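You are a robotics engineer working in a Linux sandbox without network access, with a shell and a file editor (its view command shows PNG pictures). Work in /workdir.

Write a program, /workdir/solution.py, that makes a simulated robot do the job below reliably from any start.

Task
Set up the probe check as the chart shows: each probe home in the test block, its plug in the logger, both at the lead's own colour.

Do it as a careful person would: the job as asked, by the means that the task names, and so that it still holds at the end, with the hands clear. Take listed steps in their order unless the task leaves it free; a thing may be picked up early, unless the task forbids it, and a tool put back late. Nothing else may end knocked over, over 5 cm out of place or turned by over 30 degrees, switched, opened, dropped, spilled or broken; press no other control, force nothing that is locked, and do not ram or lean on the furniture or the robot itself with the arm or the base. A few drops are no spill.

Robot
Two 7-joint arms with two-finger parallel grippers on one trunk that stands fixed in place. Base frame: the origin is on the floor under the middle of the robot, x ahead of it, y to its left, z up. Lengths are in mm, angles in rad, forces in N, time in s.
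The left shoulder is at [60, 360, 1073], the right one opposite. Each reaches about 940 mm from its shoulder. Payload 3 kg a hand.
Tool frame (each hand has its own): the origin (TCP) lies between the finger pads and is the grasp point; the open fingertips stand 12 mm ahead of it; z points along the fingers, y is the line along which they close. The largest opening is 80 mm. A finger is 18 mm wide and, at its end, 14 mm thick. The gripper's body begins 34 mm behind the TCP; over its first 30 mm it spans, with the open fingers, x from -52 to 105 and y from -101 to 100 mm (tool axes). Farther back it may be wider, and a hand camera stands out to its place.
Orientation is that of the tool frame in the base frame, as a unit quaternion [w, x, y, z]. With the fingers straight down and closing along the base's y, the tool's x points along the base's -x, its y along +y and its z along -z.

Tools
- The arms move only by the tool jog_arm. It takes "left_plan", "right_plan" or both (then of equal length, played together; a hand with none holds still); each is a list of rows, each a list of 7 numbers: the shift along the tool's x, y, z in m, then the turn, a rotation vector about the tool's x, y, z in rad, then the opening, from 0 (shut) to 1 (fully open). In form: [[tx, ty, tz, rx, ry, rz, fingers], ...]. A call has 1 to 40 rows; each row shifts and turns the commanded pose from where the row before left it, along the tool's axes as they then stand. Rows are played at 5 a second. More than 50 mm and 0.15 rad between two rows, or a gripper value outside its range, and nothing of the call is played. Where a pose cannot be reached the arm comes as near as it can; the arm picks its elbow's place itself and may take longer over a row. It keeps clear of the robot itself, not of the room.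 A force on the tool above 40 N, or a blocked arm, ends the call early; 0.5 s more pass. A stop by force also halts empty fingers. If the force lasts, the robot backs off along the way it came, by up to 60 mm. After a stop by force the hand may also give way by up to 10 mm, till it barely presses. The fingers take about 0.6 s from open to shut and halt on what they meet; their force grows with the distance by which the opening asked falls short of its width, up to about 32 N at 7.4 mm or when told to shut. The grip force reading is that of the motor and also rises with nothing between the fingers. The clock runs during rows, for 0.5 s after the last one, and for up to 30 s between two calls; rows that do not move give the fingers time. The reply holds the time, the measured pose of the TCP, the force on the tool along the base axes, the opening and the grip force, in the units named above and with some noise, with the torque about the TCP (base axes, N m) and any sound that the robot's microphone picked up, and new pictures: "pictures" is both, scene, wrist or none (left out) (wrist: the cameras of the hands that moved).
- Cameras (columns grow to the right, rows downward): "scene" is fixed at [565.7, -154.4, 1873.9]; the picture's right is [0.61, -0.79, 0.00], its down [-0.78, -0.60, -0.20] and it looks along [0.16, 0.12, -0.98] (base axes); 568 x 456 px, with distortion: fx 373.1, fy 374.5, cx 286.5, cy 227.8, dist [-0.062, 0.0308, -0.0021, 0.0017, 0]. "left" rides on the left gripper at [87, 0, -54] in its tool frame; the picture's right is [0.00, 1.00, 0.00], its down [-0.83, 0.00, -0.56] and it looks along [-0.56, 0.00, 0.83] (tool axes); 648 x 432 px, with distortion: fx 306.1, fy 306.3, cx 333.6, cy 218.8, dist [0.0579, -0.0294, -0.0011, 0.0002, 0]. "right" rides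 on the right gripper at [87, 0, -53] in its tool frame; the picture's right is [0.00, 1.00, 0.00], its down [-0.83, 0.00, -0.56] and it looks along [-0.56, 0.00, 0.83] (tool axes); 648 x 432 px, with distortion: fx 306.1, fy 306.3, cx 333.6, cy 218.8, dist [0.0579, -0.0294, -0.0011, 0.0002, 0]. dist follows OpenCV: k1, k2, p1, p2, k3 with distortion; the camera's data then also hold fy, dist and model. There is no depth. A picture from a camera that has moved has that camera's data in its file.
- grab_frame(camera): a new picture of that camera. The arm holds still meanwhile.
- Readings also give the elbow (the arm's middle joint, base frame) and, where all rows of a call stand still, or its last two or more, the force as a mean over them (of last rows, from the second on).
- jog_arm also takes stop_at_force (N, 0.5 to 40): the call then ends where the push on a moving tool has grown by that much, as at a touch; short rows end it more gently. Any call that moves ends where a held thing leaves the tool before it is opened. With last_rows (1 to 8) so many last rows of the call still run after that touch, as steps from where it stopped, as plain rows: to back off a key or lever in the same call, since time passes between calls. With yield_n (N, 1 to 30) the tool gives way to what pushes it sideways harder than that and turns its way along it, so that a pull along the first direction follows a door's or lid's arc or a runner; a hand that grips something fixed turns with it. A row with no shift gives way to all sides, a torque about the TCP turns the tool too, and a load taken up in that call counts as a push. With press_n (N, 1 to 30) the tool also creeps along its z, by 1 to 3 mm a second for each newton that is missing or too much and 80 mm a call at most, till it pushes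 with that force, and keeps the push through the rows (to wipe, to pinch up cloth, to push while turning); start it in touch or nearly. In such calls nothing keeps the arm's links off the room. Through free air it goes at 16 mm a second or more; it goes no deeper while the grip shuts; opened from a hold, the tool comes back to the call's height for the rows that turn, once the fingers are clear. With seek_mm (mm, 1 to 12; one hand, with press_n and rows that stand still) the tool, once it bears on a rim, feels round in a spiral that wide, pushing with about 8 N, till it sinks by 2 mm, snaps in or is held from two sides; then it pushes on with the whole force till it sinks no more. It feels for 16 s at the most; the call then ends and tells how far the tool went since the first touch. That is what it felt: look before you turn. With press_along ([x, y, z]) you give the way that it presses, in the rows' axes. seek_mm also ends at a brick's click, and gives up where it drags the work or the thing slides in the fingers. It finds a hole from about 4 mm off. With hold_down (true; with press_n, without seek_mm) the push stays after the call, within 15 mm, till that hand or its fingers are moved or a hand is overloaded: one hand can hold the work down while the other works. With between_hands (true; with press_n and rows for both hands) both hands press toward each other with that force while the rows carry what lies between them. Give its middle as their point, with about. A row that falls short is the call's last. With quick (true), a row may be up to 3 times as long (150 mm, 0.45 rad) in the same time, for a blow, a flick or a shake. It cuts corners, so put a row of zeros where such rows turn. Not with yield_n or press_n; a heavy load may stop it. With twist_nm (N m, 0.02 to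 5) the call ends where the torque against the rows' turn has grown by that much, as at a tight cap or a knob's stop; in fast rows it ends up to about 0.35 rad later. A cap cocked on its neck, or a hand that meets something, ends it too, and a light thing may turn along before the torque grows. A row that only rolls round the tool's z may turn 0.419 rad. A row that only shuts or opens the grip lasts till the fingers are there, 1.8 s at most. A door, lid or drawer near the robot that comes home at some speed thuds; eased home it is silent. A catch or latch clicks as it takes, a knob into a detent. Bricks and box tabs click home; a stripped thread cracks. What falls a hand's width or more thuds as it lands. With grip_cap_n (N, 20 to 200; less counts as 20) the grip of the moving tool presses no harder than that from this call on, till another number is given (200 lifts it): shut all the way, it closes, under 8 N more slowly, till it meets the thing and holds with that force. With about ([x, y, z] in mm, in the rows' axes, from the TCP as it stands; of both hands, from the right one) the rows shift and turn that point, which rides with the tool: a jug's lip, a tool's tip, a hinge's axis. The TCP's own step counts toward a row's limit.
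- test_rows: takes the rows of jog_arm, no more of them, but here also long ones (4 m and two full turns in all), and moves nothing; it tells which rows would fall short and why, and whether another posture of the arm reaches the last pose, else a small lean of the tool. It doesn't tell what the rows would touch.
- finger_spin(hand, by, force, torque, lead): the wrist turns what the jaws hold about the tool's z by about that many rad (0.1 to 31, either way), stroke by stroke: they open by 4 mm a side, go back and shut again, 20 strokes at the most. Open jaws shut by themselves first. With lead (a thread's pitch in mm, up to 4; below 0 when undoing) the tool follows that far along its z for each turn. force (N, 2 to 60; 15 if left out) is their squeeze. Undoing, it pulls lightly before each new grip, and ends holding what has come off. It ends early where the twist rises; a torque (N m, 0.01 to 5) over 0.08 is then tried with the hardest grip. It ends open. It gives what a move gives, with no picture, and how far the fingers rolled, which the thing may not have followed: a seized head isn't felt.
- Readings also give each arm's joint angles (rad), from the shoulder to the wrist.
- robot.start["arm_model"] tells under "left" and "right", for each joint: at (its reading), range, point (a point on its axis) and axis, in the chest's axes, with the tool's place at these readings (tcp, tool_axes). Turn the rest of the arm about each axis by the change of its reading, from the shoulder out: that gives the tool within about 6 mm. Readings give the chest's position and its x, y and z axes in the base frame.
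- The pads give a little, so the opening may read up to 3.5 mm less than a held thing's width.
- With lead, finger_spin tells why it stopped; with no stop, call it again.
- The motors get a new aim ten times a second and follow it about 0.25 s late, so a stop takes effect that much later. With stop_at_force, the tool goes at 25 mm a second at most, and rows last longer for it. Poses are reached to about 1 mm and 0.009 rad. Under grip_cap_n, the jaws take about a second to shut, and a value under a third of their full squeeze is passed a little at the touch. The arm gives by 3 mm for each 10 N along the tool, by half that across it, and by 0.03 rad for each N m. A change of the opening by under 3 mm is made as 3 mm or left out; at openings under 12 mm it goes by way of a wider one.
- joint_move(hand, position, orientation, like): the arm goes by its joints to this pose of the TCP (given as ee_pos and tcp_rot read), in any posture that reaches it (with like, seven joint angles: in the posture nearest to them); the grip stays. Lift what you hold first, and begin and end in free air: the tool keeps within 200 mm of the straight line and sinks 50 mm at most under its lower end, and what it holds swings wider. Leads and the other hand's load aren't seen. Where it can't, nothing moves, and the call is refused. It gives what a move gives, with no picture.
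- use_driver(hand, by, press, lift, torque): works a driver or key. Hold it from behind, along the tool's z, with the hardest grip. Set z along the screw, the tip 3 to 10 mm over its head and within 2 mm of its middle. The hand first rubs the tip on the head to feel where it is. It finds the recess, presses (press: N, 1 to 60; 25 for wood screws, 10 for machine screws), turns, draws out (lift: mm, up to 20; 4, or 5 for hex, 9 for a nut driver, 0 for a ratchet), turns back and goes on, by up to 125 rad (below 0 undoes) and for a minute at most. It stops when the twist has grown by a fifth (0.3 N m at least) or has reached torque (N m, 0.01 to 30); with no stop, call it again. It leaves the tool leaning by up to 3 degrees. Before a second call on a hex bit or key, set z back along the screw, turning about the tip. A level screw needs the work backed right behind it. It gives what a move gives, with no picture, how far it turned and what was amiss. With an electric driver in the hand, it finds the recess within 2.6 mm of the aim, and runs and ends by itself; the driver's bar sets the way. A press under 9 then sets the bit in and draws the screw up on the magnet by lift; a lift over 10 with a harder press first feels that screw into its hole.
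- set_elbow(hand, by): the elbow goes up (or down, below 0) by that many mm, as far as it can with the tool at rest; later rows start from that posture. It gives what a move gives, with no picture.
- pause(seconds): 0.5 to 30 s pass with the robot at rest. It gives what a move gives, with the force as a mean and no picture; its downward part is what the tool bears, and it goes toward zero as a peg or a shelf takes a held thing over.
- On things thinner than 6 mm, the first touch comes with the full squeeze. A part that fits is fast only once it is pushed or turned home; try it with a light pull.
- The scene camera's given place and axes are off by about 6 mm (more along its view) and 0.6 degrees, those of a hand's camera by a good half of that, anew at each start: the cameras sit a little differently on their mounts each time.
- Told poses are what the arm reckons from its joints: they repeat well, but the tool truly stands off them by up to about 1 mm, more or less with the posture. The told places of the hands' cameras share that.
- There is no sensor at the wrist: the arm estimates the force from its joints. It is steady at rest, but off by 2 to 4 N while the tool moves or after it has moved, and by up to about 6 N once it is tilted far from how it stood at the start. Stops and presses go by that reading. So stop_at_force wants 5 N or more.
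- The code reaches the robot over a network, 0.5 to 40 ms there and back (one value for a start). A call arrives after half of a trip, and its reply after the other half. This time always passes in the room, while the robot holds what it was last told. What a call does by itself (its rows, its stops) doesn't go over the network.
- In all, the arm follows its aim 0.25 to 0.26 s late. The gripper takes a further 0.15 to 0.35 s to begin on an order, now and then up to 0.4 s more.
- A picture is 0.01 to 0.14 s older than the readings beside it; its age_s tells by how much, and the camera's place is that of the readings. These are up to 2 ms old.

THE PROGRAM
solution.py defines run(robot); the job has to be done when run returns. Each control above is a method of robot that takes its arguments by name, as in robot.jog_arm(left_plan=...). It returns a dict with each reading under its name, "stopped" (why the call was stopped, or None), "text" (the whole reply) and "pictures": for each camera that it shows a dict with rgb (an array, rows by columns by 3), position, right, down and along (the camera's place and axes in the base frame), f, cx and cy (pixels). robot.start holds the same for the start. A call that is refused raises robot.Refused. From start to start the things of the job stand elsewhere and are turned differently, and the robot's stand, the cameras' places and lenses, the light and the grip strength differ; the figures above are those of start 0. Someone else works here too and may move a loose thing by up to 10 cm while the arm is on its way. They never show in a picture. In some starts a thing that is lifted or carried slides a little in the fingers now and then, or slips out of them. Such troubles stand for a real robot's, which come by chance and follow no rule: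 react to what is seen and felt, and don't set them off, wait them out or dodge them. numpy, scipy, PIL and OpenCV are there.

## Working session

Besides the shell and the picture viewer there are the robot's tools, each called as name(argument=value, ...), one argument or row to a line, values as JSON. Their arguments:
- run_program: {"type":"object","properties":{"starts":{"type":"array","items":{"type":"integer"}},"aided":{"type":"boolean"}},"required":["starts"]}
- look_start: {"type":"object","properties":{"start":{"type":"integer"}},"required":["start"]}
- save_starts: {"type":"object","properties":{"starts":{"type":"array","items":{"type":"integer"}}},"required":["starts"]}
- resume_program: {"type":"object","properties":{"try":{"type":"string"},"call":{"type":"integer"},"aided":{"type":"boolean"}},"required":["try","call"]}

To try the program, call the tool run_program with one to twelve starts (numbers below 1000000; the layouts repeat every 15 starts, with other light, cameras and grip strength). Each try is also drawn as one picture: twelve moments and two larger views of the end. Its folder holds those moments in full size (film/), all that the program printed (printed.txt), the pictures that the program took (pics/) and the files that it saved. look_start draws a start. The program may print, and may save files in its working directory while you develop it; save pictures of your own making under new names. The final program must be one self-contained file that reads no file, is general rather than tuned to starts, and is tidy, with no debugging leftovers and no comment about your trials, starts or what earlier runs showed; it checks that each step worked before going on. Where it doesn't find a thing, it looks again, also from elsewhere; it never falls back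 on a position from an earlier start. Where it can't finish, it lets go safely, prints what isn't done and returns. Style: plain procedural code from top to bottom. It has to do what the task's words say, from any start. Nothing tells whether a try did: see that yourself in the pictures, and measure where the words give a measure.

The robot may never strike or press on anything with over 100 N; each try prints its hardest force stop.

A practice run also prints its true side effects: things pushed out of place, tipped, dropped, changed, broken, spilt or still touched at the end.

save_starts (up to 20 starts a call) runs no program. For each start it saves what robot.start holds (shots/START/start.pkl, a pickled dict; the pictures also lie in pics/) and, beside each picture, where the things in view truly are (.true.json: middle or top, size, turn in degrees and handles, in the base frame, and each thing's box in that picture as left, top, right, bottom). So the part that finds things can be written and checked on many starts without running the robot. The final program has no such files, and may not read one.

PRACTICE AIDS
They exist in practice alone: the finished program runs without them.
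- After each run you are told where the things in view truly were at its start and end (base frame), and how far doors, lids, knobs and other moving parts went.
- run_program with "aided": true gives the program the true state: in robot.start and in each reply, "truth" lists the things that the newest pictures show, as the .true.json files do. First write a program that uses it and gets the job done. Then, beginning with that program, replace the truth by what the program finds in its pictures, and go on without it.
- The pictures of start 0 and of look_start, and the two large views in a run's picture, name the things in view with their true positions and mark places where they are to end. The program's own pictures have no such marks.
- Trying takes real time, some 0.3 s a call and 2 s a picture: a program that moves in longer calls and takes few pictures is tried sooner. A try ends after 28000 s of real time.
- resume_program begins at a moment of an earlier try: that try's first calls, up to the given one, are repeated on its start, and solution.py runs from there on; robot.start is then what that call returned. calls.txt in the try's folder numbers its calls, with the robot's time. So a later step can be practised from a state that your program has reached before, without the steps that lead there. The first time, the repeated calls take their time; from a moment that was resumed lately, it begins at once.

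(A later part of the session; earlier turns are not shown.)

View /workdir/pics/a.png

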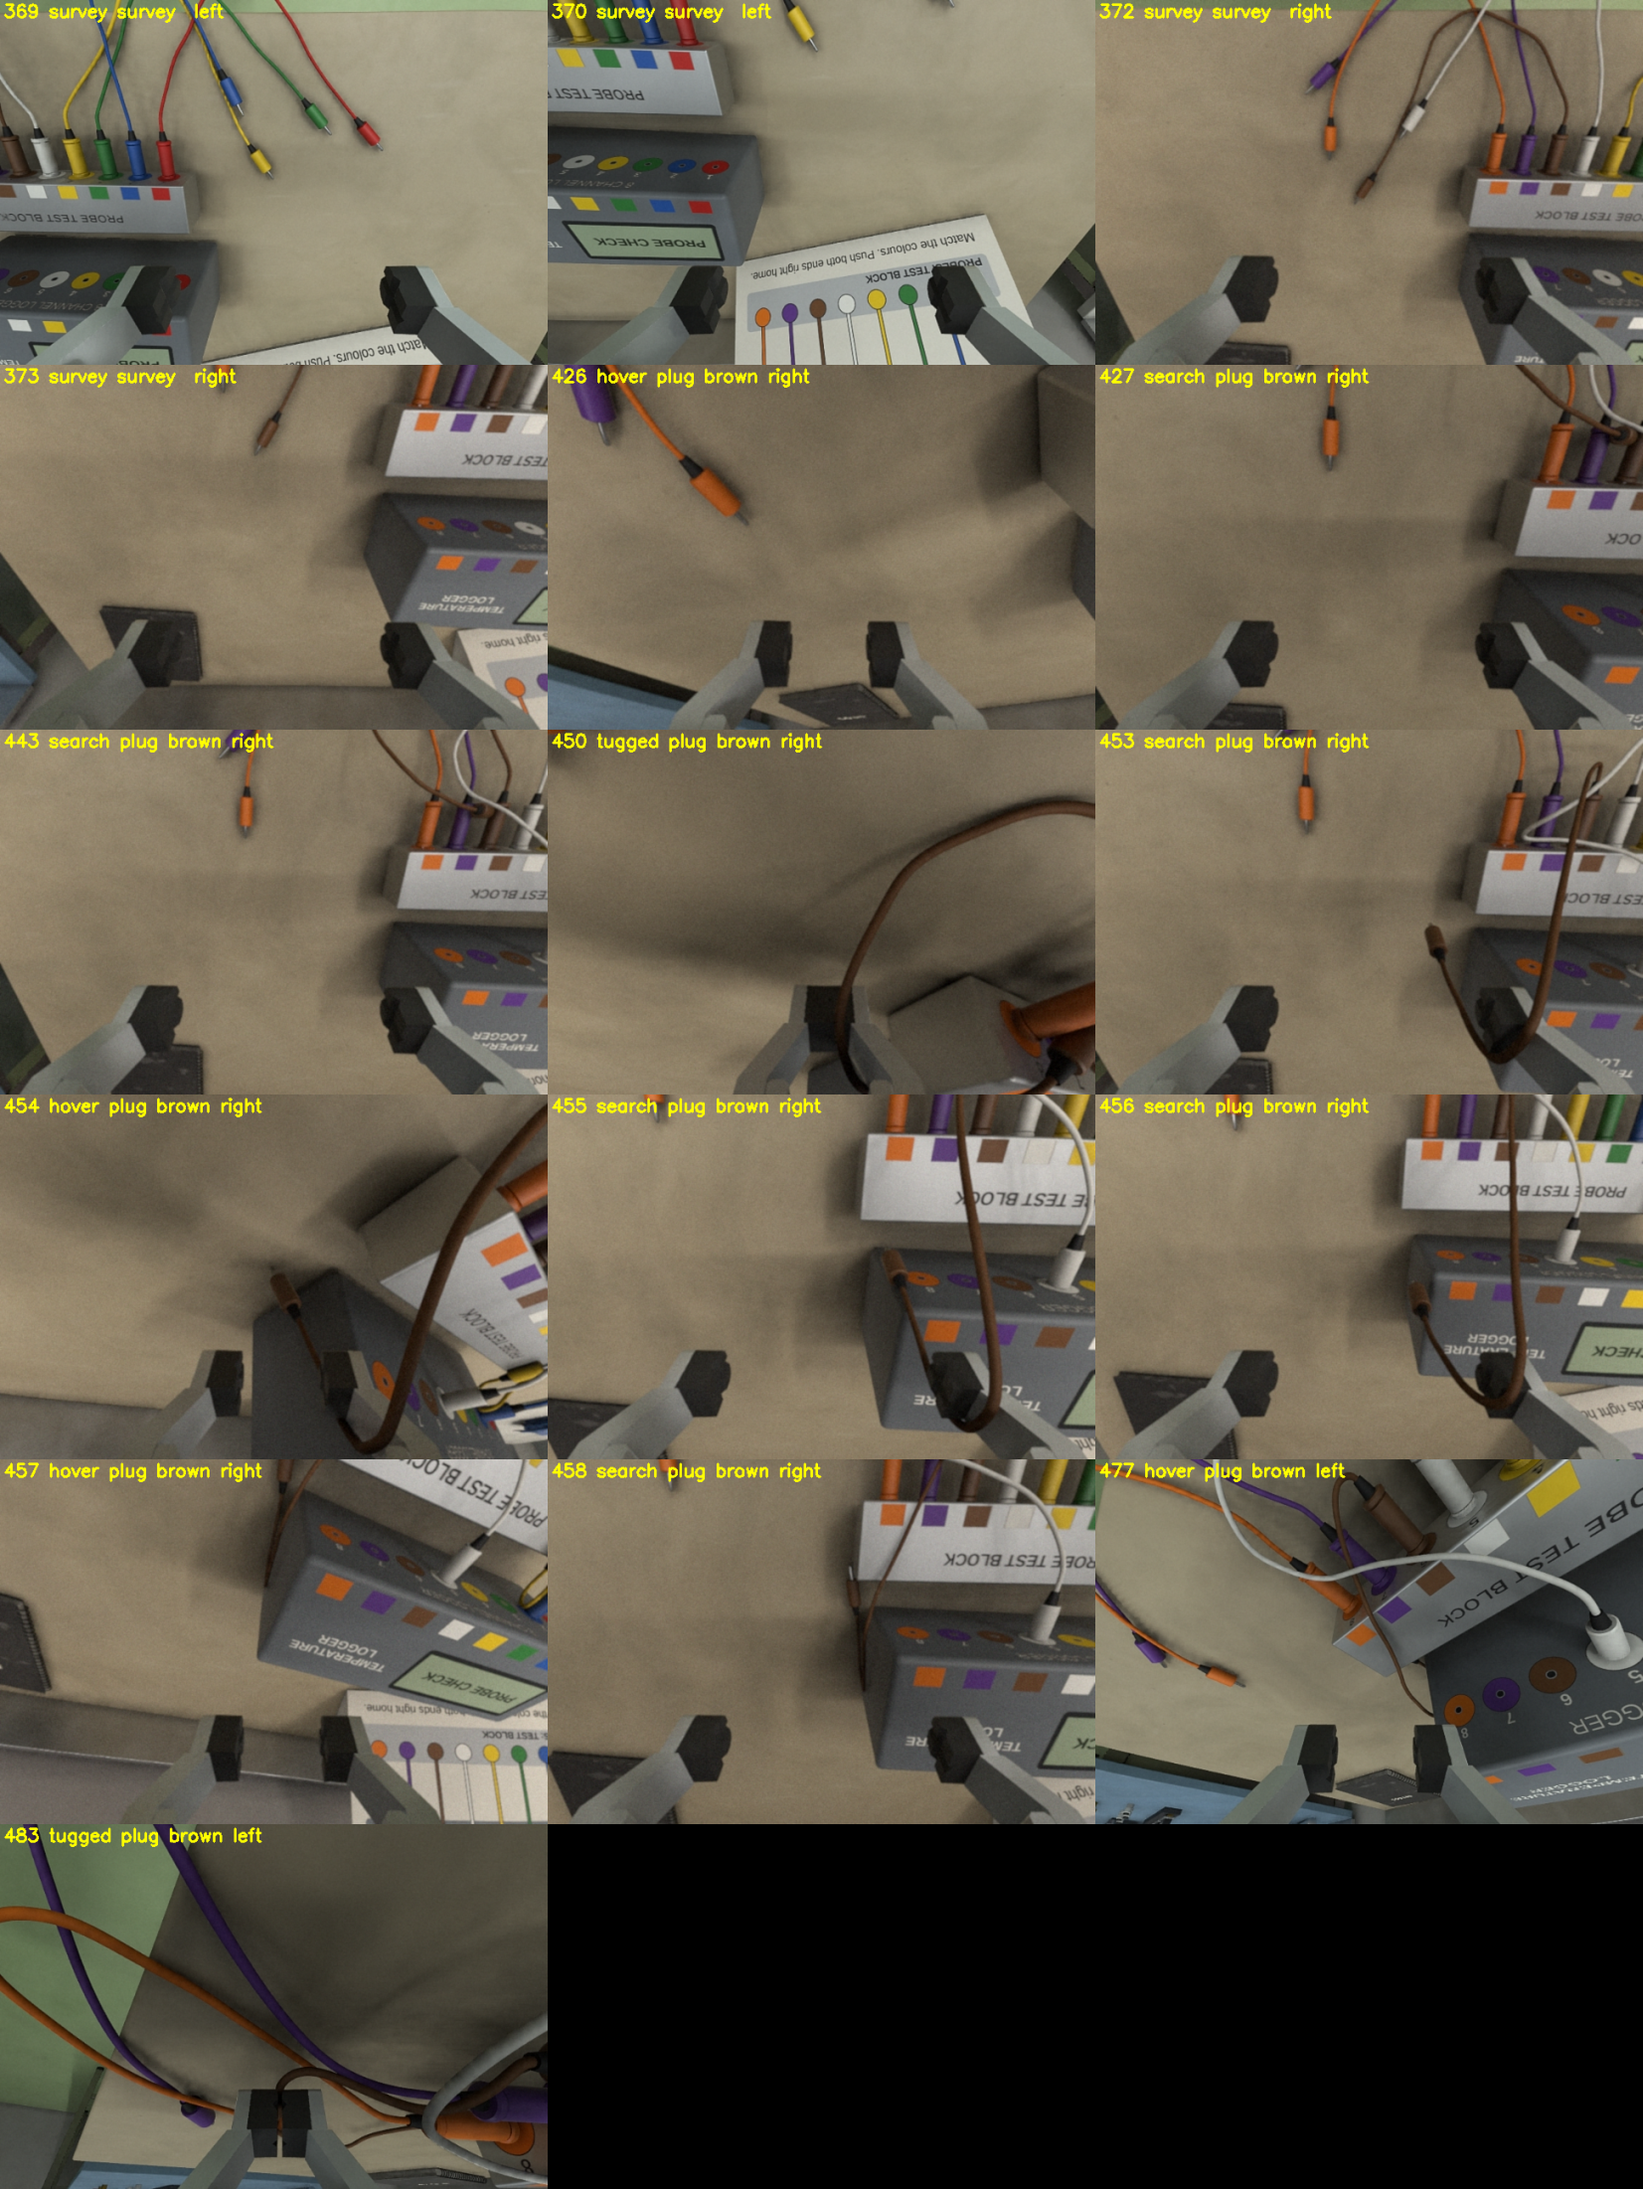

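```bash
cd /workdir && wc -l dev/p*.py dev/debug.py && cat dev/p1_look.py
```

```text
  459 dev/p1_look.py
  168 dev/p2_move.py
  297 dev/p3_pick.py
  461 dev/p4_seat.py
   18 dev/prof.py
   15 dev/pushes.py
   55 dev/debug.py
 1473 total
"""Set up the probe check: each probe into the test block and its plug into the logger, colour by colour.

Lengths are in mm and angles in rad, in the base frame. A hand's attitude is (yaw, pitch, roll), all zero with the
fingers down and the camera on the robot's side. An end's pose is (x, y, z, heading, tilt) of the middle of its grip.
"""
import cv2
import numpy as np
from scipy.optimize import linear_sum_assignment
from scipy.spatial.transform import Rotation

DEG = np.pi / 180
UP = np.array([0.0, 0.0, 1.0])
SIDE = {"left": 1, "right": -1}
OTHER = {"left": "right", "right": "left"}
TABLE = 740.0
SPACING = 32.0
DISC = 12.3
HOME = 2.5

# The block takes the probes, the logger the plugs: height of the sockets, of the top above them, and so on.
UNITS = {
    "probe": dict(height=22.0, top=24.25, label=9.65, depth=60.0, width=136.0),
    "plug": dict(height=80.0, top=45.4, label=13.1, depth=95.0, width=136.0),
}
# Half length and radius of an end's grip, length of its pin, how deep that goes in freely, and how high to aim it.
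ENDS = {
    "probe": dict(half=21.3, radius=7.3, pin=39.1, free=25.0, aim=0.5),
    "plug": dict(half=13.5, radius=6.4, pin=13.3, free=5.0, aim=-0.6),
}
CORD = dict(half=12.0, radius=2.0)
# Hue in degrees and its tolerance, range of saturation, range of log brightness: all against the bare table.
COLOURS = {
    "red": (-3, 15, 0.5, 9.0, -9.0, 9.0),
    "blue": (232, 22, 0.4, 9.0, -9.0, 9.0),
    "green": (148, 25, 0.35, 9.0, -9.0, 9.0),
    "yellow": (86, 11, 0.45, 9.0, -9.0, 9.0),
    "white": (243, 30, 0.07, 0.33, -0.25, 9.0),
    "brown": (24, 30, 0.11, 0.56, -1.6, -0.08),
    "purple": (292, 24, 0.35, 9.0, -9.0, 9.0),
    "orange": (48, 20, 0.45, 9.0, -0.9, 9.0),
}

world = {}


# ---------------------------------------------------------------- geometry and fitting

def unit(vectors):
    return vectors / (np.linalg.norm(vectors, axis=-1, keepdims=True) + 1e-9)


def ramp(x, low, high):
    return np.clip((x - low) / (high - low), 0.0, 1.0)


def direction(heading, tilt=0.0):
    heading, tilt = np.broadcast_arrays(heading, tilt)
    return np.stack([np.cos(heading) * np.cos(tilt), np.sin(heading) * np.cos(tilt), np.sin(tilt)], -1)


def nearest_turn(angle, near):
    return angle + 2 * np.pi * np.round((near - angle) / (2 * np.pi))


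def combinations(*choices):
    return np.stack(np.meshgrid(*choices, indexing="ij"), -1).reshape(-1, len(choices)).astype(float)


def grid(x0, x1, y0, y1, z, step):
    x, y = np.meshgrid(np.arange(x0, x1, step), np.arange(y0, y1, step), indexing="ij")
    return np.stack([x, y, np.full(x.shape, z)], -1).astype(float)


def solve(residuals, prior, spread, start, tolerance, rounds=6):
    """Robust Gauss-Newton fit of pixel residuals, held to a prior."""
    x, spread = np.array(start, float), np.asarray(spread, float)
    for _ in range(rounds):
        r = residuals(x)
        jacobian = np.array([(residuals(x + 1e-3 * s) - r) / 1e-3 for s in np.diag(spread)]).T
        weights = 0.25 / (1 + (r / tolerance) ** 2)
        normal = (jacobian.T * weights) @ jacobian + np.eye(len(x))
        x -= spread * np.linalg.solve(normal, jacobian.T @ (weights * r) + (x - prior) / spread)
    return x


def climb(score, start, spread, rounds=8, count=200):
    """Random search that narrows down on the best scores."""
    random, best, spread = np.random.default_rng(0), np.array(start, float), np.array(spread, float)
    for _ in range(rounds):
        trials = best + spread * random.standard_normal((count, len(best)))
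        trials[0] = best
        elite = trials[np.argsort(-score(trials))[:count // 8]]
        best, spread = elite.mean(0), 0.3 * spread + 0.7 * elite.std(0)
    return best, float(score(best[None])[0])


# ---------------------------------------------------------------- pictures

def with_fix(view, fix):
    """The view with its camera shifted (mm) and turned (centirad) from where it is told to be."""
    return dict(view, position=view["told"] + fix[:3] @ view["told_axes"],
                axes=Rotation.from_rotvec(fix[3:6] / 100).as_matrix() @ view["told_axes"])


def plain_view(picture, fix):
    u, _, v = np.linalg.svd(np.array([picture[k] for k in ("right", "down", "along")], float))
    rgb = cv2.GaussianBlur(np.asarray(picture["rgb"], np.float32), (0, 0), 0.6)
    return with_fix(dict(picture, rgb=rgb, told=np.array(picture["position"], float), told_axes=u @ v), fix)


def project(view, points):
    q = (points - view["position"]) @ view["axes"].T
    depth = np.maximum(q[..., 2], 1e-3)
    x, y = np.clip(q[..., 0] / depth, -1.5, 1.5), np.clip(q[..., 1] / depth, -1.5, 1.5)
    k1, k2, p1, p2, k3 = view["dist"]
    r = x * x + y * y
    s = 1 + r * (k1 + r * (k2 + r * k3))
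    u = x * s + 2 * p1 * x * y + p2 * (r + 2 * x * x)
    v = y * s + p1 * (r + 2 * y * y) + 2 * p2 * x * y
    return np.stack([view["f"] * u + view["cx"], view["fy"] * v + view["cy"]], -1)


def sample(image, pixels, outside=0.0):
    flat = pixels.reshape(-1, 2).astype(np.float32)
    count = len(flat)
    flat = np.pad(flat, ((0, 512 - count % 512), (0, 0))).reshape(-1, 512, 2)
    values = cv2.remap(image, flat, None, cv2.INTER_LINEAR, borderValue=(outside,) * 4)
    return values.reshape((-1,) + image.shape[2:])[:count].reshape(pixels.shape[:-1] + image.shape[2:])


def chroma(rgb):
    logs = np.log(rgb + 4.0)
    return np.stack([logs[..., 0] - logs[..., 1], logs[..., 1] - logs[..., 2]], -1)


def table_colour(view):
    """The commonest colour on the table's top: the white balance for this camera."""
    colours = sample(view["rgb"], project(view, grid(520, 900, -450, 450, TABLE, 5)), -1e3).reshape(-1, 3)
    colours = colours[colours.min(1) > 50]
    tints = chroma(colours)
    centre = np.median(tints, 0)
    for share in (60, 45, 30, 30):
        distance = np.linalg.norm(tints - centre, axis=1)
        near = distance <= np.percentile(distance, share)
        centre = tints[near].mean(0)
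    return np.median(colours[near], 0)


def add_shades(view, table):
    """Adds to the view how much each pixel looks like each lead's colour, like black and like bare table."""
    tint = chroma(view["rgb"]) - chroma(table)
    hue, saturation = np.arctan2(tint[..., 1], tint[..., 0]) / DEG, np.hypot(tint[..., 0], tint[..., 1])
    value, bare = np.log(view["rgb"].max(2) + 4.0), saturation < 0.05
    value -= np.median(value[bare]) if bare.mean() > 0.15 else np.log(0.9 * table.max())
    view.update(soft=np.sqrt(view["rgb"]), value=value.astype(np.float32), shades={})
    view["vivid"] = ramp(np.linalg.norm(tint + [0.05, 0.12], axis=2), 0.15, 0.45).astype(np.float32)
    view["black"] = (ramp(value, -0.5, -1.2) * ramp(saturation, 0.7, 0.4)).astype(np.float32)
    view["bare"] = (ramp(saturation, 0.14, 0.07) * ramp(value, -1.2, -0.8)).astype(np.float32)
    for name, (centre, width, least, most, darkest, brightest) in COLOURS.items():
        shade = ramp(np.abs((hue - centre + 180) % 360 - 180), 1.25 * width, 0.75 * width)
        shade *= ramp(saturation, 0.7 * least, 1.3 * least) * ramp(saturation, 1.15 * most, 0.85 * most)
        shade *= ramp(value, darkest - 0.2, darkest + 0.2) * ramp(value, brightest + 0.1, brightest - 0.1)
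        view["shades"][name] = shade.astype(np.float32)
    return view


def find_edges(view, pixels, across, span, width=1.5):
    """The strongest edge within span of each pixel, along the given directions, and whether it is a clear one."""
    steps = np.reshape(span, (-1, 1)) * np.linspace(-1, 1, 41) + np.zeros((len(pixels), 1))
    lines, half = pixels[:, None] + steps[..., None] * across[:, None], 0.5 * across[:, None]
    slope = np.linalg.norm(sample(view["soft"], lines + half, np.nan) - sample(view["soft"], lines - half, np.nan), axis=2)
    inside, slope = np.isfinite(slope).all(1), np.nan_to_num(slope) + 1e-4
    peak = steps[np.arange(len(steps)), slope.argmax(1)]
    weights = slope ** 3 * (np.abs(steps - peak[:, None]) < np.reshape(width, (-1, 1)))
    found = pixels + ((weights * steps).sum(1) / weights.sum(1))[:, None] * across
    return found, inside & (slope.max(1) > 0.25) & (np.abs(peak) < 0.95 * span)


# ---------------------------------------------------------------- the rows of sockets: (x, y, z, yaw) of their middles

def row_axes(row):
    return np.array([direction(row[3]), direction(row[3] + np.pi / 2), UP])


def socket_place(kind, colour):
    row = world["rows"][kind]
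    return row[:3] + SPACING * (3.5 - world["order"][kind].index(colour)) * row_axes(row)[1]


def row_marks(kind):
    """Points on each socket's coloured disc and on its label on the top, in the row's axes."""
    shape = UNITS[kind]
    marks = [(0, 9.5 * np.cos(a), 9.5 * np.sin(a)) for a in np.arange(4) * np.pi / 2]
    marks += [(shape["label"] + a, b, shape["top"]) for a in (-4.5, 4.5) for b in (-6.5, 6.5)]
    return np.array(marks) + SPACING * (3.5 - np.arange(8))[:, None, None] * [0, 1, 0]


def search_row(view, kind):
    """The best place for a row of eight evenly spaced patches of colour, and its score."""
    shape, step, layers = UNITS[kind], 2.0, []
    for height in (shape["height"], shape["height"] + shape["top"]):
        points = grid(450, 1050, -450, 450, TABLE + height, step)
        layers.append(cv2.GaussianBlur(sample(view["vivid"], project(view, points)), (0, 0), 0.8))
    best = (None, -np.inf)
    for yaw in np.arange(-30, 30.1, 1.5) * DEG:
        score = 0.0
        for layer, back, spread in zip(layers, (0.0, shape["label"]), (7.0, 5.0)):
            kernel = np.zeros((101, 161), np.float32)
            marks = [(SPACING * (k - 3.5) + side, 1 / 16) for k in range(8) for side in (-spread, spread)]
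            for along, weight in marks + [(SPACING * (k - 3), -1 / 7) for k in range(7)]:
                spot = (along * direction(yaw + np.pi / 2) + back * direction(yaw)) / step
                kernel[50 + round(spot[0]), 80 + round(spot[1])] += weight
            score = score + cv2.filter2D(layer, -1, kernel, borderType=cv2.BORDER_CONSTANT) / 2
        at = np.unravel_index(score.argmax(), score.shape)
        if score[at] > best[1]:
            best = (np.array([*points[at][:2], TABLE + shape["height"], yaw]), float(score[at]))
    return best


def read_colours(view, kind, row):
    """Gives each socket its colour; the row may be a socket or two off. Returns row, colours and how well they match."""
    best = (row, None, -1.0)
    for shift in (0, -1, 1, -2, 2):
        moved = row + [*(shift * SPACING * row_axes(row)[1]), 0]
        pixels = project(view, moved[:3] + row_marks(kind) @ row_axes(moved))
        match = np.array([sample(shade, pixels).mean(1) for shade in view["shades"].values()]).T
        sockets, colours = linear_sum_assignment(-match)
        if match[sockets, colours].mean() > best[2]:
            best = (moved, [list(COLOURS)[c] for c in colours], match[sockets, colours].mean())
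    return best


def row_outline(kind):
    shape, points, normals = UNITS[kind], [], []
    for k in range(8):
        middle = np.array([0.0, SPACING * (3.5 - k), 0.0])
        for angle in np.arange(32) * np.pi / 16:
            normals.append([0.0, np.cos(angle), np.sin(angle)])
            points.append(middle + DISC * np.array(normals[-1]))
        for along in (-0.6, -0.2, 0.2, 0.6):
            for a, b in ((1, along), (-1, along), (along, 1), (along, -1)):
                normals.append([int(a), int(b), 0.0])
                points.append(middle + [shape["label"] + 7.0 * a, 9.0 * b, shape["top"]])
    return np.array(points), np.array(normals)


def trace_row(view, kind, row, reach):
    """Where the outlines of the discs and labels show in the picture, within reach (mm) of their expected places."""
    local, normals = row_outline(kind)
    points, normals = row[:3] + local @ row_axes(row), normals @ row_axes(row)
    tangents = np.cross(normals, np.where(local[:, 2:] > DISC + 1, UP, row_axes(row)[0]))
    pixels = project(view, points)
    across = unit(project(view, points + 0.5 * tangents) - pixels)[:, ::-1] * [1, -1]
    scale = np.sum((project(view, points + normals) - pixels) * across, 1)
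    across, scale = across * np.sign(scale)[:, None], np.abs(scale)
    found, clear = find_edges(view, pixels, across, np.maximum(reach * scale, 2.0), np.maximum(0.6 * scale, 1.5))
    gap = np.maximum(1.2 * scale, 2.0)[:, None] * across
    for k, colour in enumerate(world["order"][kind]):
        part, shade = slice(48 * k, 48 * k + 48), view["shades"][colour]
        clear[part] &= sample(shade, found[part] - gap[part]) - sample(shade, found[part] + gap[part]) > 0.4
    clear &= scale > 0.3
    return local[clear], found[clear], across[clear]


def row_misfit(view, row, edges):
    local, found, across = edges
    return np.sum((project(view, row[:3] + local @ row_axes(row)) - found) * across, 1)


def refine_row(view, kind, start, spread):
    """The row's pose near a first guess, the edges that show it, and how many of them fit (0 if too few do)."""
    row = start
    for reach in (3.5, 2.0, 1.0):
        edges = trace_row(view, kind, row, reach)
        row = solve(lambda r: row_misfit(view, r, edges), start, spread, row, reach / 3, 4)
    fitting = np.sum(np.abs(row_misfit(view, row, edges)) < 1.1)
    return row, edges, fitting * (fitting >= max(35, 0.65 * len(edges[0])))


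def fit_row(view, kind):
    """The row's pose in this picture and the edges that show it, or None. It counts as moved only if that fits clearly better."""
    last, marks = world["rows"][kind], row_marks(kind)
    near, far = np.arange(-14, 14.1, 1.0), np.arange(-130, 130.1, 3.25)
    best = refine_row(view, kind, last, [0.8, 0.8, 0.4, 0.005])
    for trials in (combinations(near, near, [0], [0]), combinations(far, far, [0], np.arange(-24, 25, 3) * DEG)):
        score = []
        for turn in np.unique(trials[:, 3]):
            rows = last + trials[trials[:, 3] == turn]
            points = rows[:, None, None, :3] + marks @ row_axes(rows[0])
            seen = [sample(view["shades"][c], project(view, points[:, k])) for k, c in enumerate(world["order"][kind])]
            score.append(np.c_[np.sum(seen, (0, 2)), rows])
        score = np.concatenate(score)
        moved = refine_row(view, kind, score[score[:, 0] >= score[:, 0].max() - 0.3, 1:].mean(0), [4.0, 4.0, 1.0, 0.02])
        best = moved if moved[2] > max(best[2] + 15, 50) else best
        if best[2]:
            return best[:2]
    return None


def unit_box(kind):
    """Middle, axes and half sizes of the block or the logger."""
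    shape, row = UNITS[kind], world["rows"][kind]
    tall = shape["height"] + shape["top"]
    middle = np.array([*(row[:3] + shape["depth"] / 2 * row_axes(row)[0])[:2], TABLE + tall / 2])
    return middle, row_axes(row), np.array([shape["depth"] / 2, shape["width"], tall / 2])


def surfaces(height):
    """Grids of points at this height over the table, over the block's top and over the logger's."""
    tops = [middle + grid(-half[0], half[0], -half[1], half[1], half[2] + height, 1.5) @ axes
            for middle, axes, half in map(unit_box, UNITS)]
    return [grid(460, 1030, -750, 750, TABLE + height, 1.5)] + tops


def hidden(view, points):
    """Whether the block or the logger stands between the camera and each point."""
    result = np.zeros(points.shape[:-1], bool)
    for kind in UNITS:
        middle, axes, half = unit_box(kind)
        start, way = (view["position"] - middle) @ axes.T, (points - view["position"]) @ axes.T + 1e-9
        low, high = (-half - start) / way, (half - start) / way
        result |= np.minimum(low, high).max(-1) < np.minimum(np.maximum(low, high).min(-1), 1.0)
    return result


# ---------------------------------------------------------------- the ends of the leads

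def end_score(view, colour, kind, poses):
    """How well the picture shows this end at each of the poses: about 1.6 at best."""
    half, radius, pin = (ENDS[kind][k] for k in ("half", "radius", "pin"))
    centres, along = poses[:, :3], direction(poses[:, 3], poses[:, 4])
    sight = unit(centres - view["position"])
    across = unit(np.cross(along, sight))
    ahead = np.sign(np.sum(along * sight, 1))[:, None] * np.cross(along, across)
    axes = np.stack([along, across, ahead], 1)

    def read(image, points):
        return sample(image, project(view, centres[:, None] + np.array(points) @ axes))

    shade, stations = view["shades"][colour], np.linspace(1.2 - half, half - 1.2, 7)
    grip = read(shade, [(s, k * (radius - 1.5), 0) for s in stations for k in (-1, 0, 1)]).mean(1)
    beside = read(shade, [(s, k * (radius + 1.3), 0) for s in stations for k in (-1, 1)]).mean(1)
    beyond = read(shade, [(s * (half + d), k * 4, s * 0.7 * radius) for k in (-1, 1) for s, d in ((1, 1.5), (1, 5), (-1, 1.5))])
    boot = read(view["black"], [(-half - s, k * 1.2, -2) for s in (2, 5, 8) for k in (-1, 1)]).mean(1)
    lines = read(view["value"], [(s, k, 0) for s in np.linspace(half + 6, half + pin - 2, 5) for k in (-5, -1, 0, 1, 5)])
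    lines = lines.reshape(-1, 5, 5)
    metal = ramp(np.abs(lines[..., 1:4] - lines[..., [0, 4]].mean(2, keepdims=True)).mean(2), 0.0, 0.25).mean(1)
    return grip * (1 + 0.5 * boot + 0.2 * metal) - 0.6 * beside - 0.5 * beyond.mean(1)


def spot_ends(view, colour):
    """Everything in the picture that may be an end of this lead, lying on the table or on a unit; the best first."""
    found = []
    for points, doubt in zip(surfaces(7.0), (0.0, 0.25, 0.25)):
        plan = cv2.blur(sample(view["shades"][colour], project(view, points)), (7, 7))
        count, labels = cv2.connectedComponents((plan > 0.62).astype(np.uint8))
        for blob in (points[labels == label] for label in range(1, count)):
            if not 8 < len(blob) < 900 or hidden(view, blob).mean() > 0.5:
                continue
            middle, tries = blob.mean(0), []
            main = np.linalg.svd(blob - middle, full_matrices=False)[2][0]
            for kind, shape in ENDS.items():
                for turn in (0, np.pi):
                    start = [*middle[:2], middle[2] - 7.0 + shape["radius"], np.arctan2(main[1], main[0]) + turn, 0.0]
                    pose, score = climb(lambda poses: end_score(view, colour, kind, poses), start, [5, 5, 0, 0.25, 0], 7, 120)
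                    tries.append(dict(kind=kind, pose=pose, score=score - doubt))
            found.append(max(tries, key=lambda end: end["score"]))
    return sorted(found, key=lambda end: -end["score"])


def cord_pieces(view, colour, near):
    """Poses of short straight pieces of this lead's cord, on the table or on a unit; the nearest to a place first."""
    pieces = []
    for points in surfaces(CORD["radius"]):
        seen = ((sample(view["shades"][colour], project(view, points)) > 0.5) & ~hidden(view, points)).astype(np.uint8)
        thick = cv2.dilate(cv2.erode(seen, np.ones((6, 6), np.uint8)), np.ones((21, 21), np.uint8))
        cord = points[seen > thick]
        for point in cord[::5]:
            piece = cord[np.linalg.norm(cord - point, axis=1) < CORD["half"]]
            _, spread, axes = np.linalg.svd(piece - piece.mean(0))
            if len(piece) > 25 and spread[0] > 3.5 * spread[1] and all(np.linalg.norm(p[:3] - point) > 15 for p in pieces):
                pieces.append(np.r_[piece.mean(0), np.arctan2(axes[0, 1], axes[0, 0]), 0.0])
    return sorted(pieces, key=lambda piece: np.linalg.norm(piece[:2] - near[:2]))


def end_outline(kind):
    """Marks on an end's outline as the holding hand sees it: station, radius, angle, whether lengthwise, and part."""
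    half, rim, pin = ENDS[kind]["half"], ENDS[kind]["radius"] + 0.28, ENDS[kind]["pin"]
    marks = [(-half, 4.0, a, 0, 0) for a in np.linspace(-95, 95, 13)]
    marks += [(-half - 10.3 * t, 4.0 - 1.33 * t, a, 1, 0) for t in (0.25, 0.45, 0.65, 0.85) for a in (-108, 108)]
    marks += [(1.05 - half, rim, s * a, 0, 1) for a in np.linspace(85, 140, 8) for s in (-1, 1)]
    marks += [(-half - 10.3, 1.75, a, 0, 1) for a in (-30, -10, 10, 30)]
    marks += [(half - (2.6 if kind == "probe" else 0.4), rim, a, 0, 2) for a in np.linspace(-50, 50, 13)]
    if kind == "probe":
        marks += [(half + pin - d, 1.9, a, 1, 2) for d in (3, 6, 9, 12) for a in (-88, 88)]
        marks += [(half + pin, 1.5, a, 0, 2) for a in (-25, 0, 25)]
    return np.array(marks) * [1, 1, DEG, 1, 1]


def outline_pixels(view, marks, poses):
    """Where the marks show for each pose, and the outward direction across the outline there."""
    centres, along = poses[:, None, :3], direction(poses[:, 3], poses[:, 4])[:, None]
    side = unit(np.cross(along, view["position"] - centres))
    station, radius, angle, lengthwise = (marks[:, i, None] for i in range(4))
    out = np.cos(angle) * np.cross(side, along) + np.sin(angle) * side
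    points = centres + station * along + radius * out
    tangents = np.where(lengthwise, along + 0.13 * out * (station < 0), np.cross(along, out))
    pixels = project(view, points)
    across = unit(project(view, points + 0.2 * tangents) - pixels)[..., ::-1] * [1, -1]
    return pixels, across * np.sign(np.sum((project(view, points + 0.2 * out) - pixels) * across, -1))[..., None]


def outline_score(view, marks, poses, gap=1.5):
    pixels, across = outline_pixels(view, marks, poses)
    step = sample(view["soft"], pixels + gap * across) - sample(view["soft"], pixels - gap * across)
    step = np.where(marks[:, 4] == 0, np.maximum(step.max(-1), 0), np.linalg.norm(step, axis=-1))
    return (step / (step + 1.0)).mean(1)


def fit_held(view, kind, guess):
    """The pose of an end between the fingers, found near the guess or farther off, and the share of its outline seen."""
    marks, half = end_outline(kind), ENDS[kind]["half"]
    rear = guess[:3] - half * direction(guess[3], guess[4])
    sight = unit(rear - view["position"])
    side = unit(np.cross(direction(guess[3], guess[4]), sight))

    def poses(x):
        angles = guess[3:] + x[:, 3:]
        return np.c_[rear + x[:, :3] @ [side, np.cross(side, sight), sight] + half * direction(*angles.T), angles]

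    def misfit(x):
        return np.sum((outline_pixels(view, marks, poses(x[None]))[0][0] - found) * across, 1) * clear

    back, fits = marks[marks[:, 4] < 2], []
    trials = combinations([-0.7, 0, 0.7], np.arange(-12, 12.1, 0.4), np.arange(-9, 9.1, 3), [0], np.array([-22, -10, 0, 10]) * DEG)
    far = trials[np.argmax(outline_score(view, back, poses(trials), 2.0))]
    far, _ = climb(lambda x: outline_score(view, back, poses(x)), far, [0.3, 0.3, 2.0, 0, 0.1], 6)
    for start, tilts in ((np.zeros(5), np.arange(-2.4, 2.5, 0.3)), (far, np.arange(-8.1, 8.2, 0.3))):
        trials = start + combinations([-0.3, 0, 0.3], [-0.3, 0, 0.3], [0], np.arange(-2, 2.1, 0.5) * DEG, tilts * DEG)
        x = trials[np.argmax(outline_score(view, marks, poses(trials)))]
        for span in (2.2, 1.8):
            pixels, across = (v[0] for v in outline_pixels(view, marks, poses(x[None])))
            found, clear = find_edges(dict(soft=view["rgb"] / 10), pixels, across, span)
            x = solve(lambda x: 4 * misfit(x), np.zeros(5), [1, 5, 4, 0.03, 0.15], x, 2.0, 4)
        fits.append((poses(x[None])[0], np.mean(clear & (np.abs(misfit(x)) < 0.6))))
    return fits[int(fits[1][1] > fits[0][1] + 0.05)]


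def in_socket(view, kind, colour):
    """How far the end stands out from its home in the socket and its pose, or None if it is not seen there."""
    shape, marks = ENDS[kind], end_outline(kind)
    out, yaw, droop = combinations(np.arange(-2, shape["pin"] - 4, 0.5), np.linspace(-1, 1, 7), (0.7, 1.0)).T
    play = np.where(shape["pin"] - out < shape["free"], 0.75 / (shape["pin"] - out), 0.0)
    angles = np.stack([world["rows"][kind][3] + yaw * play, droop * play], 1)
    poses = np.c_[socket_place(kind, colour) - (shape["half"] + out)[:, None] * direction(*angles.T), angles]
    score = outline_score(view, marks[marks[:, 4] < 2], poses) + 0.3 * end_score(view, colour, kind, poses)
    best = score.argmax()
    note("in socket", colour, kind, out[best], (poses[best, 3:] - [world["rows"][kind][3], 0]) / DEG, poses[best, :3], score[best].round(2))  #DEBUG
    return (out[best], poses[best]) if score[best] > 0.55 else None
```

```bash
cd /workdir && cat dev/p2_move.py dev/debug.py build.sh
```

```text
# ---------------------------------------------------------------- moving the hands

UPRIGHT = [0.0, -0.6, 0.0, 2.75, 0.0, 1.0, 0.0]


def orientation(angles):
    angles = np.asarray(angles, float)
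    turns = Rotation.from_euler("ZYX", angles.reshape(-1, 3) * [1, -1, 1])
    return turns.as_matrix().reshape(angles.shape + (3,)) * [-1.0, 1.0, -1.0]


def bearing(hand, position):
    return np.arctan2(position[..., 1] - 360.0 * SIDE[hand], position[..., 0] - 60.0)


def wrist_yaw(hand, position, yaw):
    """The same yaw, counted in the turn that the last joint can give."""
    return nearest_turn(yaw, bearing(hand, position) - 45 * DEG * SIDE[hand])


def spare_reach(hand, position, angles):
    """How many mm the arm has to spare at this pose; below zero it is out of reach or past the last joint's end."""
    fingers = orientation(angles)[..., 2]
    arm = position - 207.0 * fingers - [60.0, 360.0 * SIDE[hand], 1073.0]
    along = np.sum(arm * fingers, -1)
    spare = 719.4 - np.hypot(along, np.sqrt(np.sum(arm * arm, -1) - along ** 2) - 88.0)
    twist = np.abs(SIDE[hand] * (np.asarray(angles)[..., 0] - bearing(hand, position)) / DEG + 45)
    return np.minimum(spare, 3 * (158 - twist))


def tool_pose(hand):
    reading = world["reading"]
    position = np.array(reading[hand + "_ee_pos"], float)
    w, x, y, z = reading[hand + "_tcp_rot"]
    axes = Rotation.from_quat([x, y, z, w]).as_matrix()
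    angles = Rotation.from_matrix(axes * [-1.0, 1.0, -1.0]).as_euler("ZYX") * [1, -1, 1]
    angles[0] = nearest_turn(angles[0], bearing(hand, position) + SIDE[hand] * reading[hand + "_joint angles"][6])
    return position, angles


def holds(hand):
    return world["grip"][hand] == 0 and 9.0 < world["reading"][hand + "_opening"] < 15.0


def path_rows(hand, path, grip, step):
    (position, angles), rows = tool_pose(hand), []
    axes = orientation(angles)
    for goal, goal_angles in path:
        goal, goal_angles = np.asarray(goal, float), np.asarray(goal_angles, float)
        count = int(max(np.linalg.norm(goal - position) / step, np.linalg.norm(goal_angles - angles) / 0.13)) + 1
        for i in range(1, count + 1):
            after = orientation(angles + (goal_angles - angles) * i / count)
            shift, turn = (goal - position) @ axes / count / 1000, Rotation.from_matrix(axes.T @ after).as_rotvec()
            rows.append([*map(float, shift), *map(float, turn), grip])
            axes = after
        position, angles = goal, goal_angles
    return rows


def move(hand, *path, opening=None, step=40.0, rest=0, picture=False, **options):
    """Takes the hand through the poses (position, angles) and then rests for some rows. Returns the reply."""
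    grip = world["grip"][hand] if opening is None else float(opening) / 80.0
    rows = path_rows(hand, path, grip, step) + [[0.0] * 6 + [grip]] * rest
    for first in range(0, len(rows), 40):
        pictures = "wrist" if picture and first + 40 >= len(rows) else "none"
        reading = world["robot"].jog_arm(**{hand + "_plan": rows[first:first + 40]}, pictures=pictures, **options)
        world["reading"], world["grip"][hand] = reading, grip
        trace(hand, reading, path)  #DEBUG
        if reading["stopped"]:
            break
    return reading


def look(hand, *path, **options):
    """Moves the hand, lets it settle and returns what its camera sees."""
    reading = move(hand, *path, rest=3, picture=True, **options)
    if reading["stopped"]:
        reading = move(hand, rest=3, picture=True)
    view = plain_view(reading["pictures"][hand], world["fix"][hand])
    keep(hand, reading)  #DEBUG
    if hand not in world["table"]:
        world["table"][hand] = table_colour(view)
    return add_shades(view, world["table"][hand])


def route(hand, position, angles, height=TABLE + 160):
    """A way to a pose that goes over the logger, and turns the hand only well in front of the chart."""
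    start, attitude = tool_pose(hand)
    position, angles = np.asarray(position, float), np.asarray(angles, float)
    way = [([*start[:2], max(start[2], height)], attitude), ([min(start[0], 720), start[1], max(start[2], height)], attitude),
           ([min(position[0], 720), position[1], max(position[2], height)], angles),
           ([*position[:2], max(position[2], height)], angles), (position, angles)]
    before = [(start, attitude)] + way
    return [b for a, b in zip(before, way) if np.linalg.norm(np.subtract(a[0], b[0])) > 1 or b is way[2]]


def park(hand):
    """Takes the hand to the side, and sets its arm upright again if the elbow has swung out."""
    if world["parked"][hand]:
        return
    reading = move(hand, *route(hand, (390, 450 * SIDE[hand], TABLE + 290), (0, 0, 0)))
    world["parked"][hand] = not reading["stopped"]
    if world["parked"][hand] and abs(reading[hand + "_joint angles"][2]) > 0.4:
        try:
            world["reading"] = world["robot"].joint_move(hand=hand, position=reading[hand + "_ee_pos"],
                                                         orientation=reading[hand + "_tcp_rot"], like=UPRIGHT)
            trace(hand, world["reading"], []); note("! posture", reading[hand + "_joint angles"][2], world["reading"][hand + "_joint angles"][2])  #DEBUG
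        except world["robot"].Refused as refusal:
            print("The arm stays as it is:", refusal)


def use(hand):
    """Gets the other hand out of the way, and this one's arm into a good posture if it is empty."""
    park(OTHER[hand])
    if abs(world["reading"][hand + "_joint angles"][2]) > 1.0 and not holds(hand):
        park(hand)
    world["parked"][hand] = False


# ---------------------------------------------------------------- finding the block and the logger

def find_rows(view):
    """Finds both rows and the order of their colours in a view that shows them whole."""
    found = {kind: read_colours(view, kind, search_row(view, kind)[0]) for kind in UNITS}
    note("rows", [(f[0], round(float(f[2]), 2), "".join(c[0] for c in f[1])) for f in found.values()])  #DEBUG
    if min(match for _, _, match in found.values()) < 0.55:
        return False
    world["rows"] = {kind: row for kind, (row, _, _) in found.items()}
    world["order"] = {kind: order for kind, (_, order, _) in found.items()}
    return True


def locate_units():
    """Looks for the block and the logger from one place after another, unless they are located. Returns whether they are."""
    for hand, y in (("left", 0), ("right", 0), ("left", 150), ("right", -150), ("left", 300), ("right", -300)):
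        if not world["located"]:
            use(hand)
            world["located"] = find_rows(look(hand, *route(hand, (560, y, TABLE + 260), (0, 12 * DEG, 0)), opening=80))
    return world["located"]


def calibrate(hand):
    """Finds how the hand's camera truly sits on its mount, from several views of the sockets."""
    use(hand)
    side, middle, seen = SIDE[hand], world["rows"]["probe"], []
    prior = x = np.r_[np.zeros(6), world["rows"]["probe"], world["rows"]["plug"]]
    for dx, dy, z, yaw, pitch, roll in ((-110, 30, 250, 0, 10, 0), (-80, 30, 140, 0, 8, 0), (-60, -20, 110, 25, 5, 0),
                                        (20, 40, 180, 0, -10, 0), (-50, 110, 110, -35, 10, 0), (-60, 70, 150, 0, 22, -15)):
        position = (middle[0] + dx, middle[1] + side * dy, TABLE + z)
        angles = np.array([side * yaw, pitch, side * roll]) * DEG
        view = look(hand, *([(position, angles)] if seen else route(hand, position, angles)), opening=80)
        for i, kind in enumerate(UNITS):
            fit = fit_row(view, kind)
            if fit:
                seen.append((view, i, fit[1]))
        if not seen:
            continue

        def residuals(x):
            return np.concatenate([row_misfit(with_fix(v, x), x[6 + 4 * i:10 + 4 * i], edges) for v, i, edges in seen])

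        x = solve(residuals, prior, [3, 3, 4, 0.6, 0.6, 0.6] + 2 * [20, 20, 1, 0.1], x, 2.0, 3)
        x = solve(residuals, prior, [3, 3, 4, 0.6, 0.6, 0.6] + 2 * [20, 20, 1, 0.1], x, 0.4, 5)
        world["fix"][hand], world["rows"] = x[:6], {"probe": x[6:10], "plug": x[10:14]}
    note("calibrated", hand, x, len(seen), np.median(np.abs(residuals(x))).round(2))  #DEBUG
    return len(seen) >= 6

import pickle, os
np.set_printoptions(precision=2, suppress=True, linewidth=250)
LOG = []
OUT = []
STATE = {}
LIMIT = 8
CAP = 2300
FILM = False
PROBES_ONLY = False
RESUME = None
def resumed():
    if RESUME:
        state = pickle.loads(pickle.load(open(RESUME[0] + "/state.pkl", "rb"))[RESUME[1]])
        world.update(state)
    return bool(RESUME)
def note(*words):
    OUT.append(f"[{world.get('calls', 0)}] " + " ".join(str(w) for w in words))
    if words[0] == "=====":
        STATE[world["calls"]] = pickle.dumps({k: v for k, v in world.items() if k not in ("robot", "reading", "views")})
def begin(kind, colour):
    world["job"] = (kind, colour)
    note("=====", kind, colour, world["reading"]["t"])
JOINTS = []
def trace(hand, reading, path):
    world["calls"] = world.get("calls", 0) + 1
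    extra = " | ".join(l for l in reading["text"].split("\n") if not l.startswith(("left_", "right_", "chest", "t:", "left joints", "right joints")))
    p, a = tool_pose(hand)
    if reading["t"] > CAP:
        raise SystemExit("cap")
    JOINTS.append((world["calls"], reading["left_joint angles"], reading["right_joint angles"], reading["left_opening"], reading["right_opening"]))
    err = np.round(p - path[-1][0], 1) if len(path) else ""
    other = "left" if hand == "right" else "right"
    hold = f"H{reading[other + '_wrist_force']}" if np.linalg.norm(reading[other + "_wrist_force"]) > 8 else ""
    note("   ", hand[0], reading["t"], p.round(1), (a / DEG).round(1), "err", err, "F", reading[hand + "_wrist_force"], hold, "o", reading[hand + "_opening"], extra[:260])
def keep(hand, reading):
    LOG.append(dict(call=world["calls"], hand=hand, pic=reading["pictures"][hand], truth=reading.get("truth"), pose=tool_pose(hand), opening=reading[hand + "_opening"],
                    fix=world["fix"][hand], table=world["table"].get(hand), rows=dict(world.get("rows", {})), order=world.get("order"), job=world.get("job"), held=world.get("held"), home=set(world.get("home", ()))))
def film(hand):
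    reading = world["robot"].grab_frame(camera="scene")
    world["calls"] += 1
    LOG.append(dict(call=world["calls"], hand=hand, pic=reading["pictures"]["scene"], truth=reading.get("truth"), job=world.get("job"), tag="film"))
    note("film", [(t["name"], t["centre"]) for t in reading.get("truth", []) if t["name"].startswith(world["job"][1] + " p")])
def tag(name):
    LOG[-1]["tag"] = name
def finish():
    pickle.dump(LOG, open("log.pkl", "wb"))
    pickle.dump(JOINTS, open("joints.pkl", "wb"))
    pickle.dump(STATE, open("state.pkl", "wb"))
    open("notes.txt", "w").write("\n".join(OUT))
_run = run
def run(robot):
    try:
        _run(robot)
    finally:
        finish()
#!/bin/bash
# build.sh [final]
cd /workdir
if [ "$1" = final ]; then cat dev/p[0-9]_*.py | grep -v '#DEBUG$' > solution.py; else cat dev/p[0-9]_*.py dev/debug.py > solution.py; fi
python -m py_compile solution.py
```

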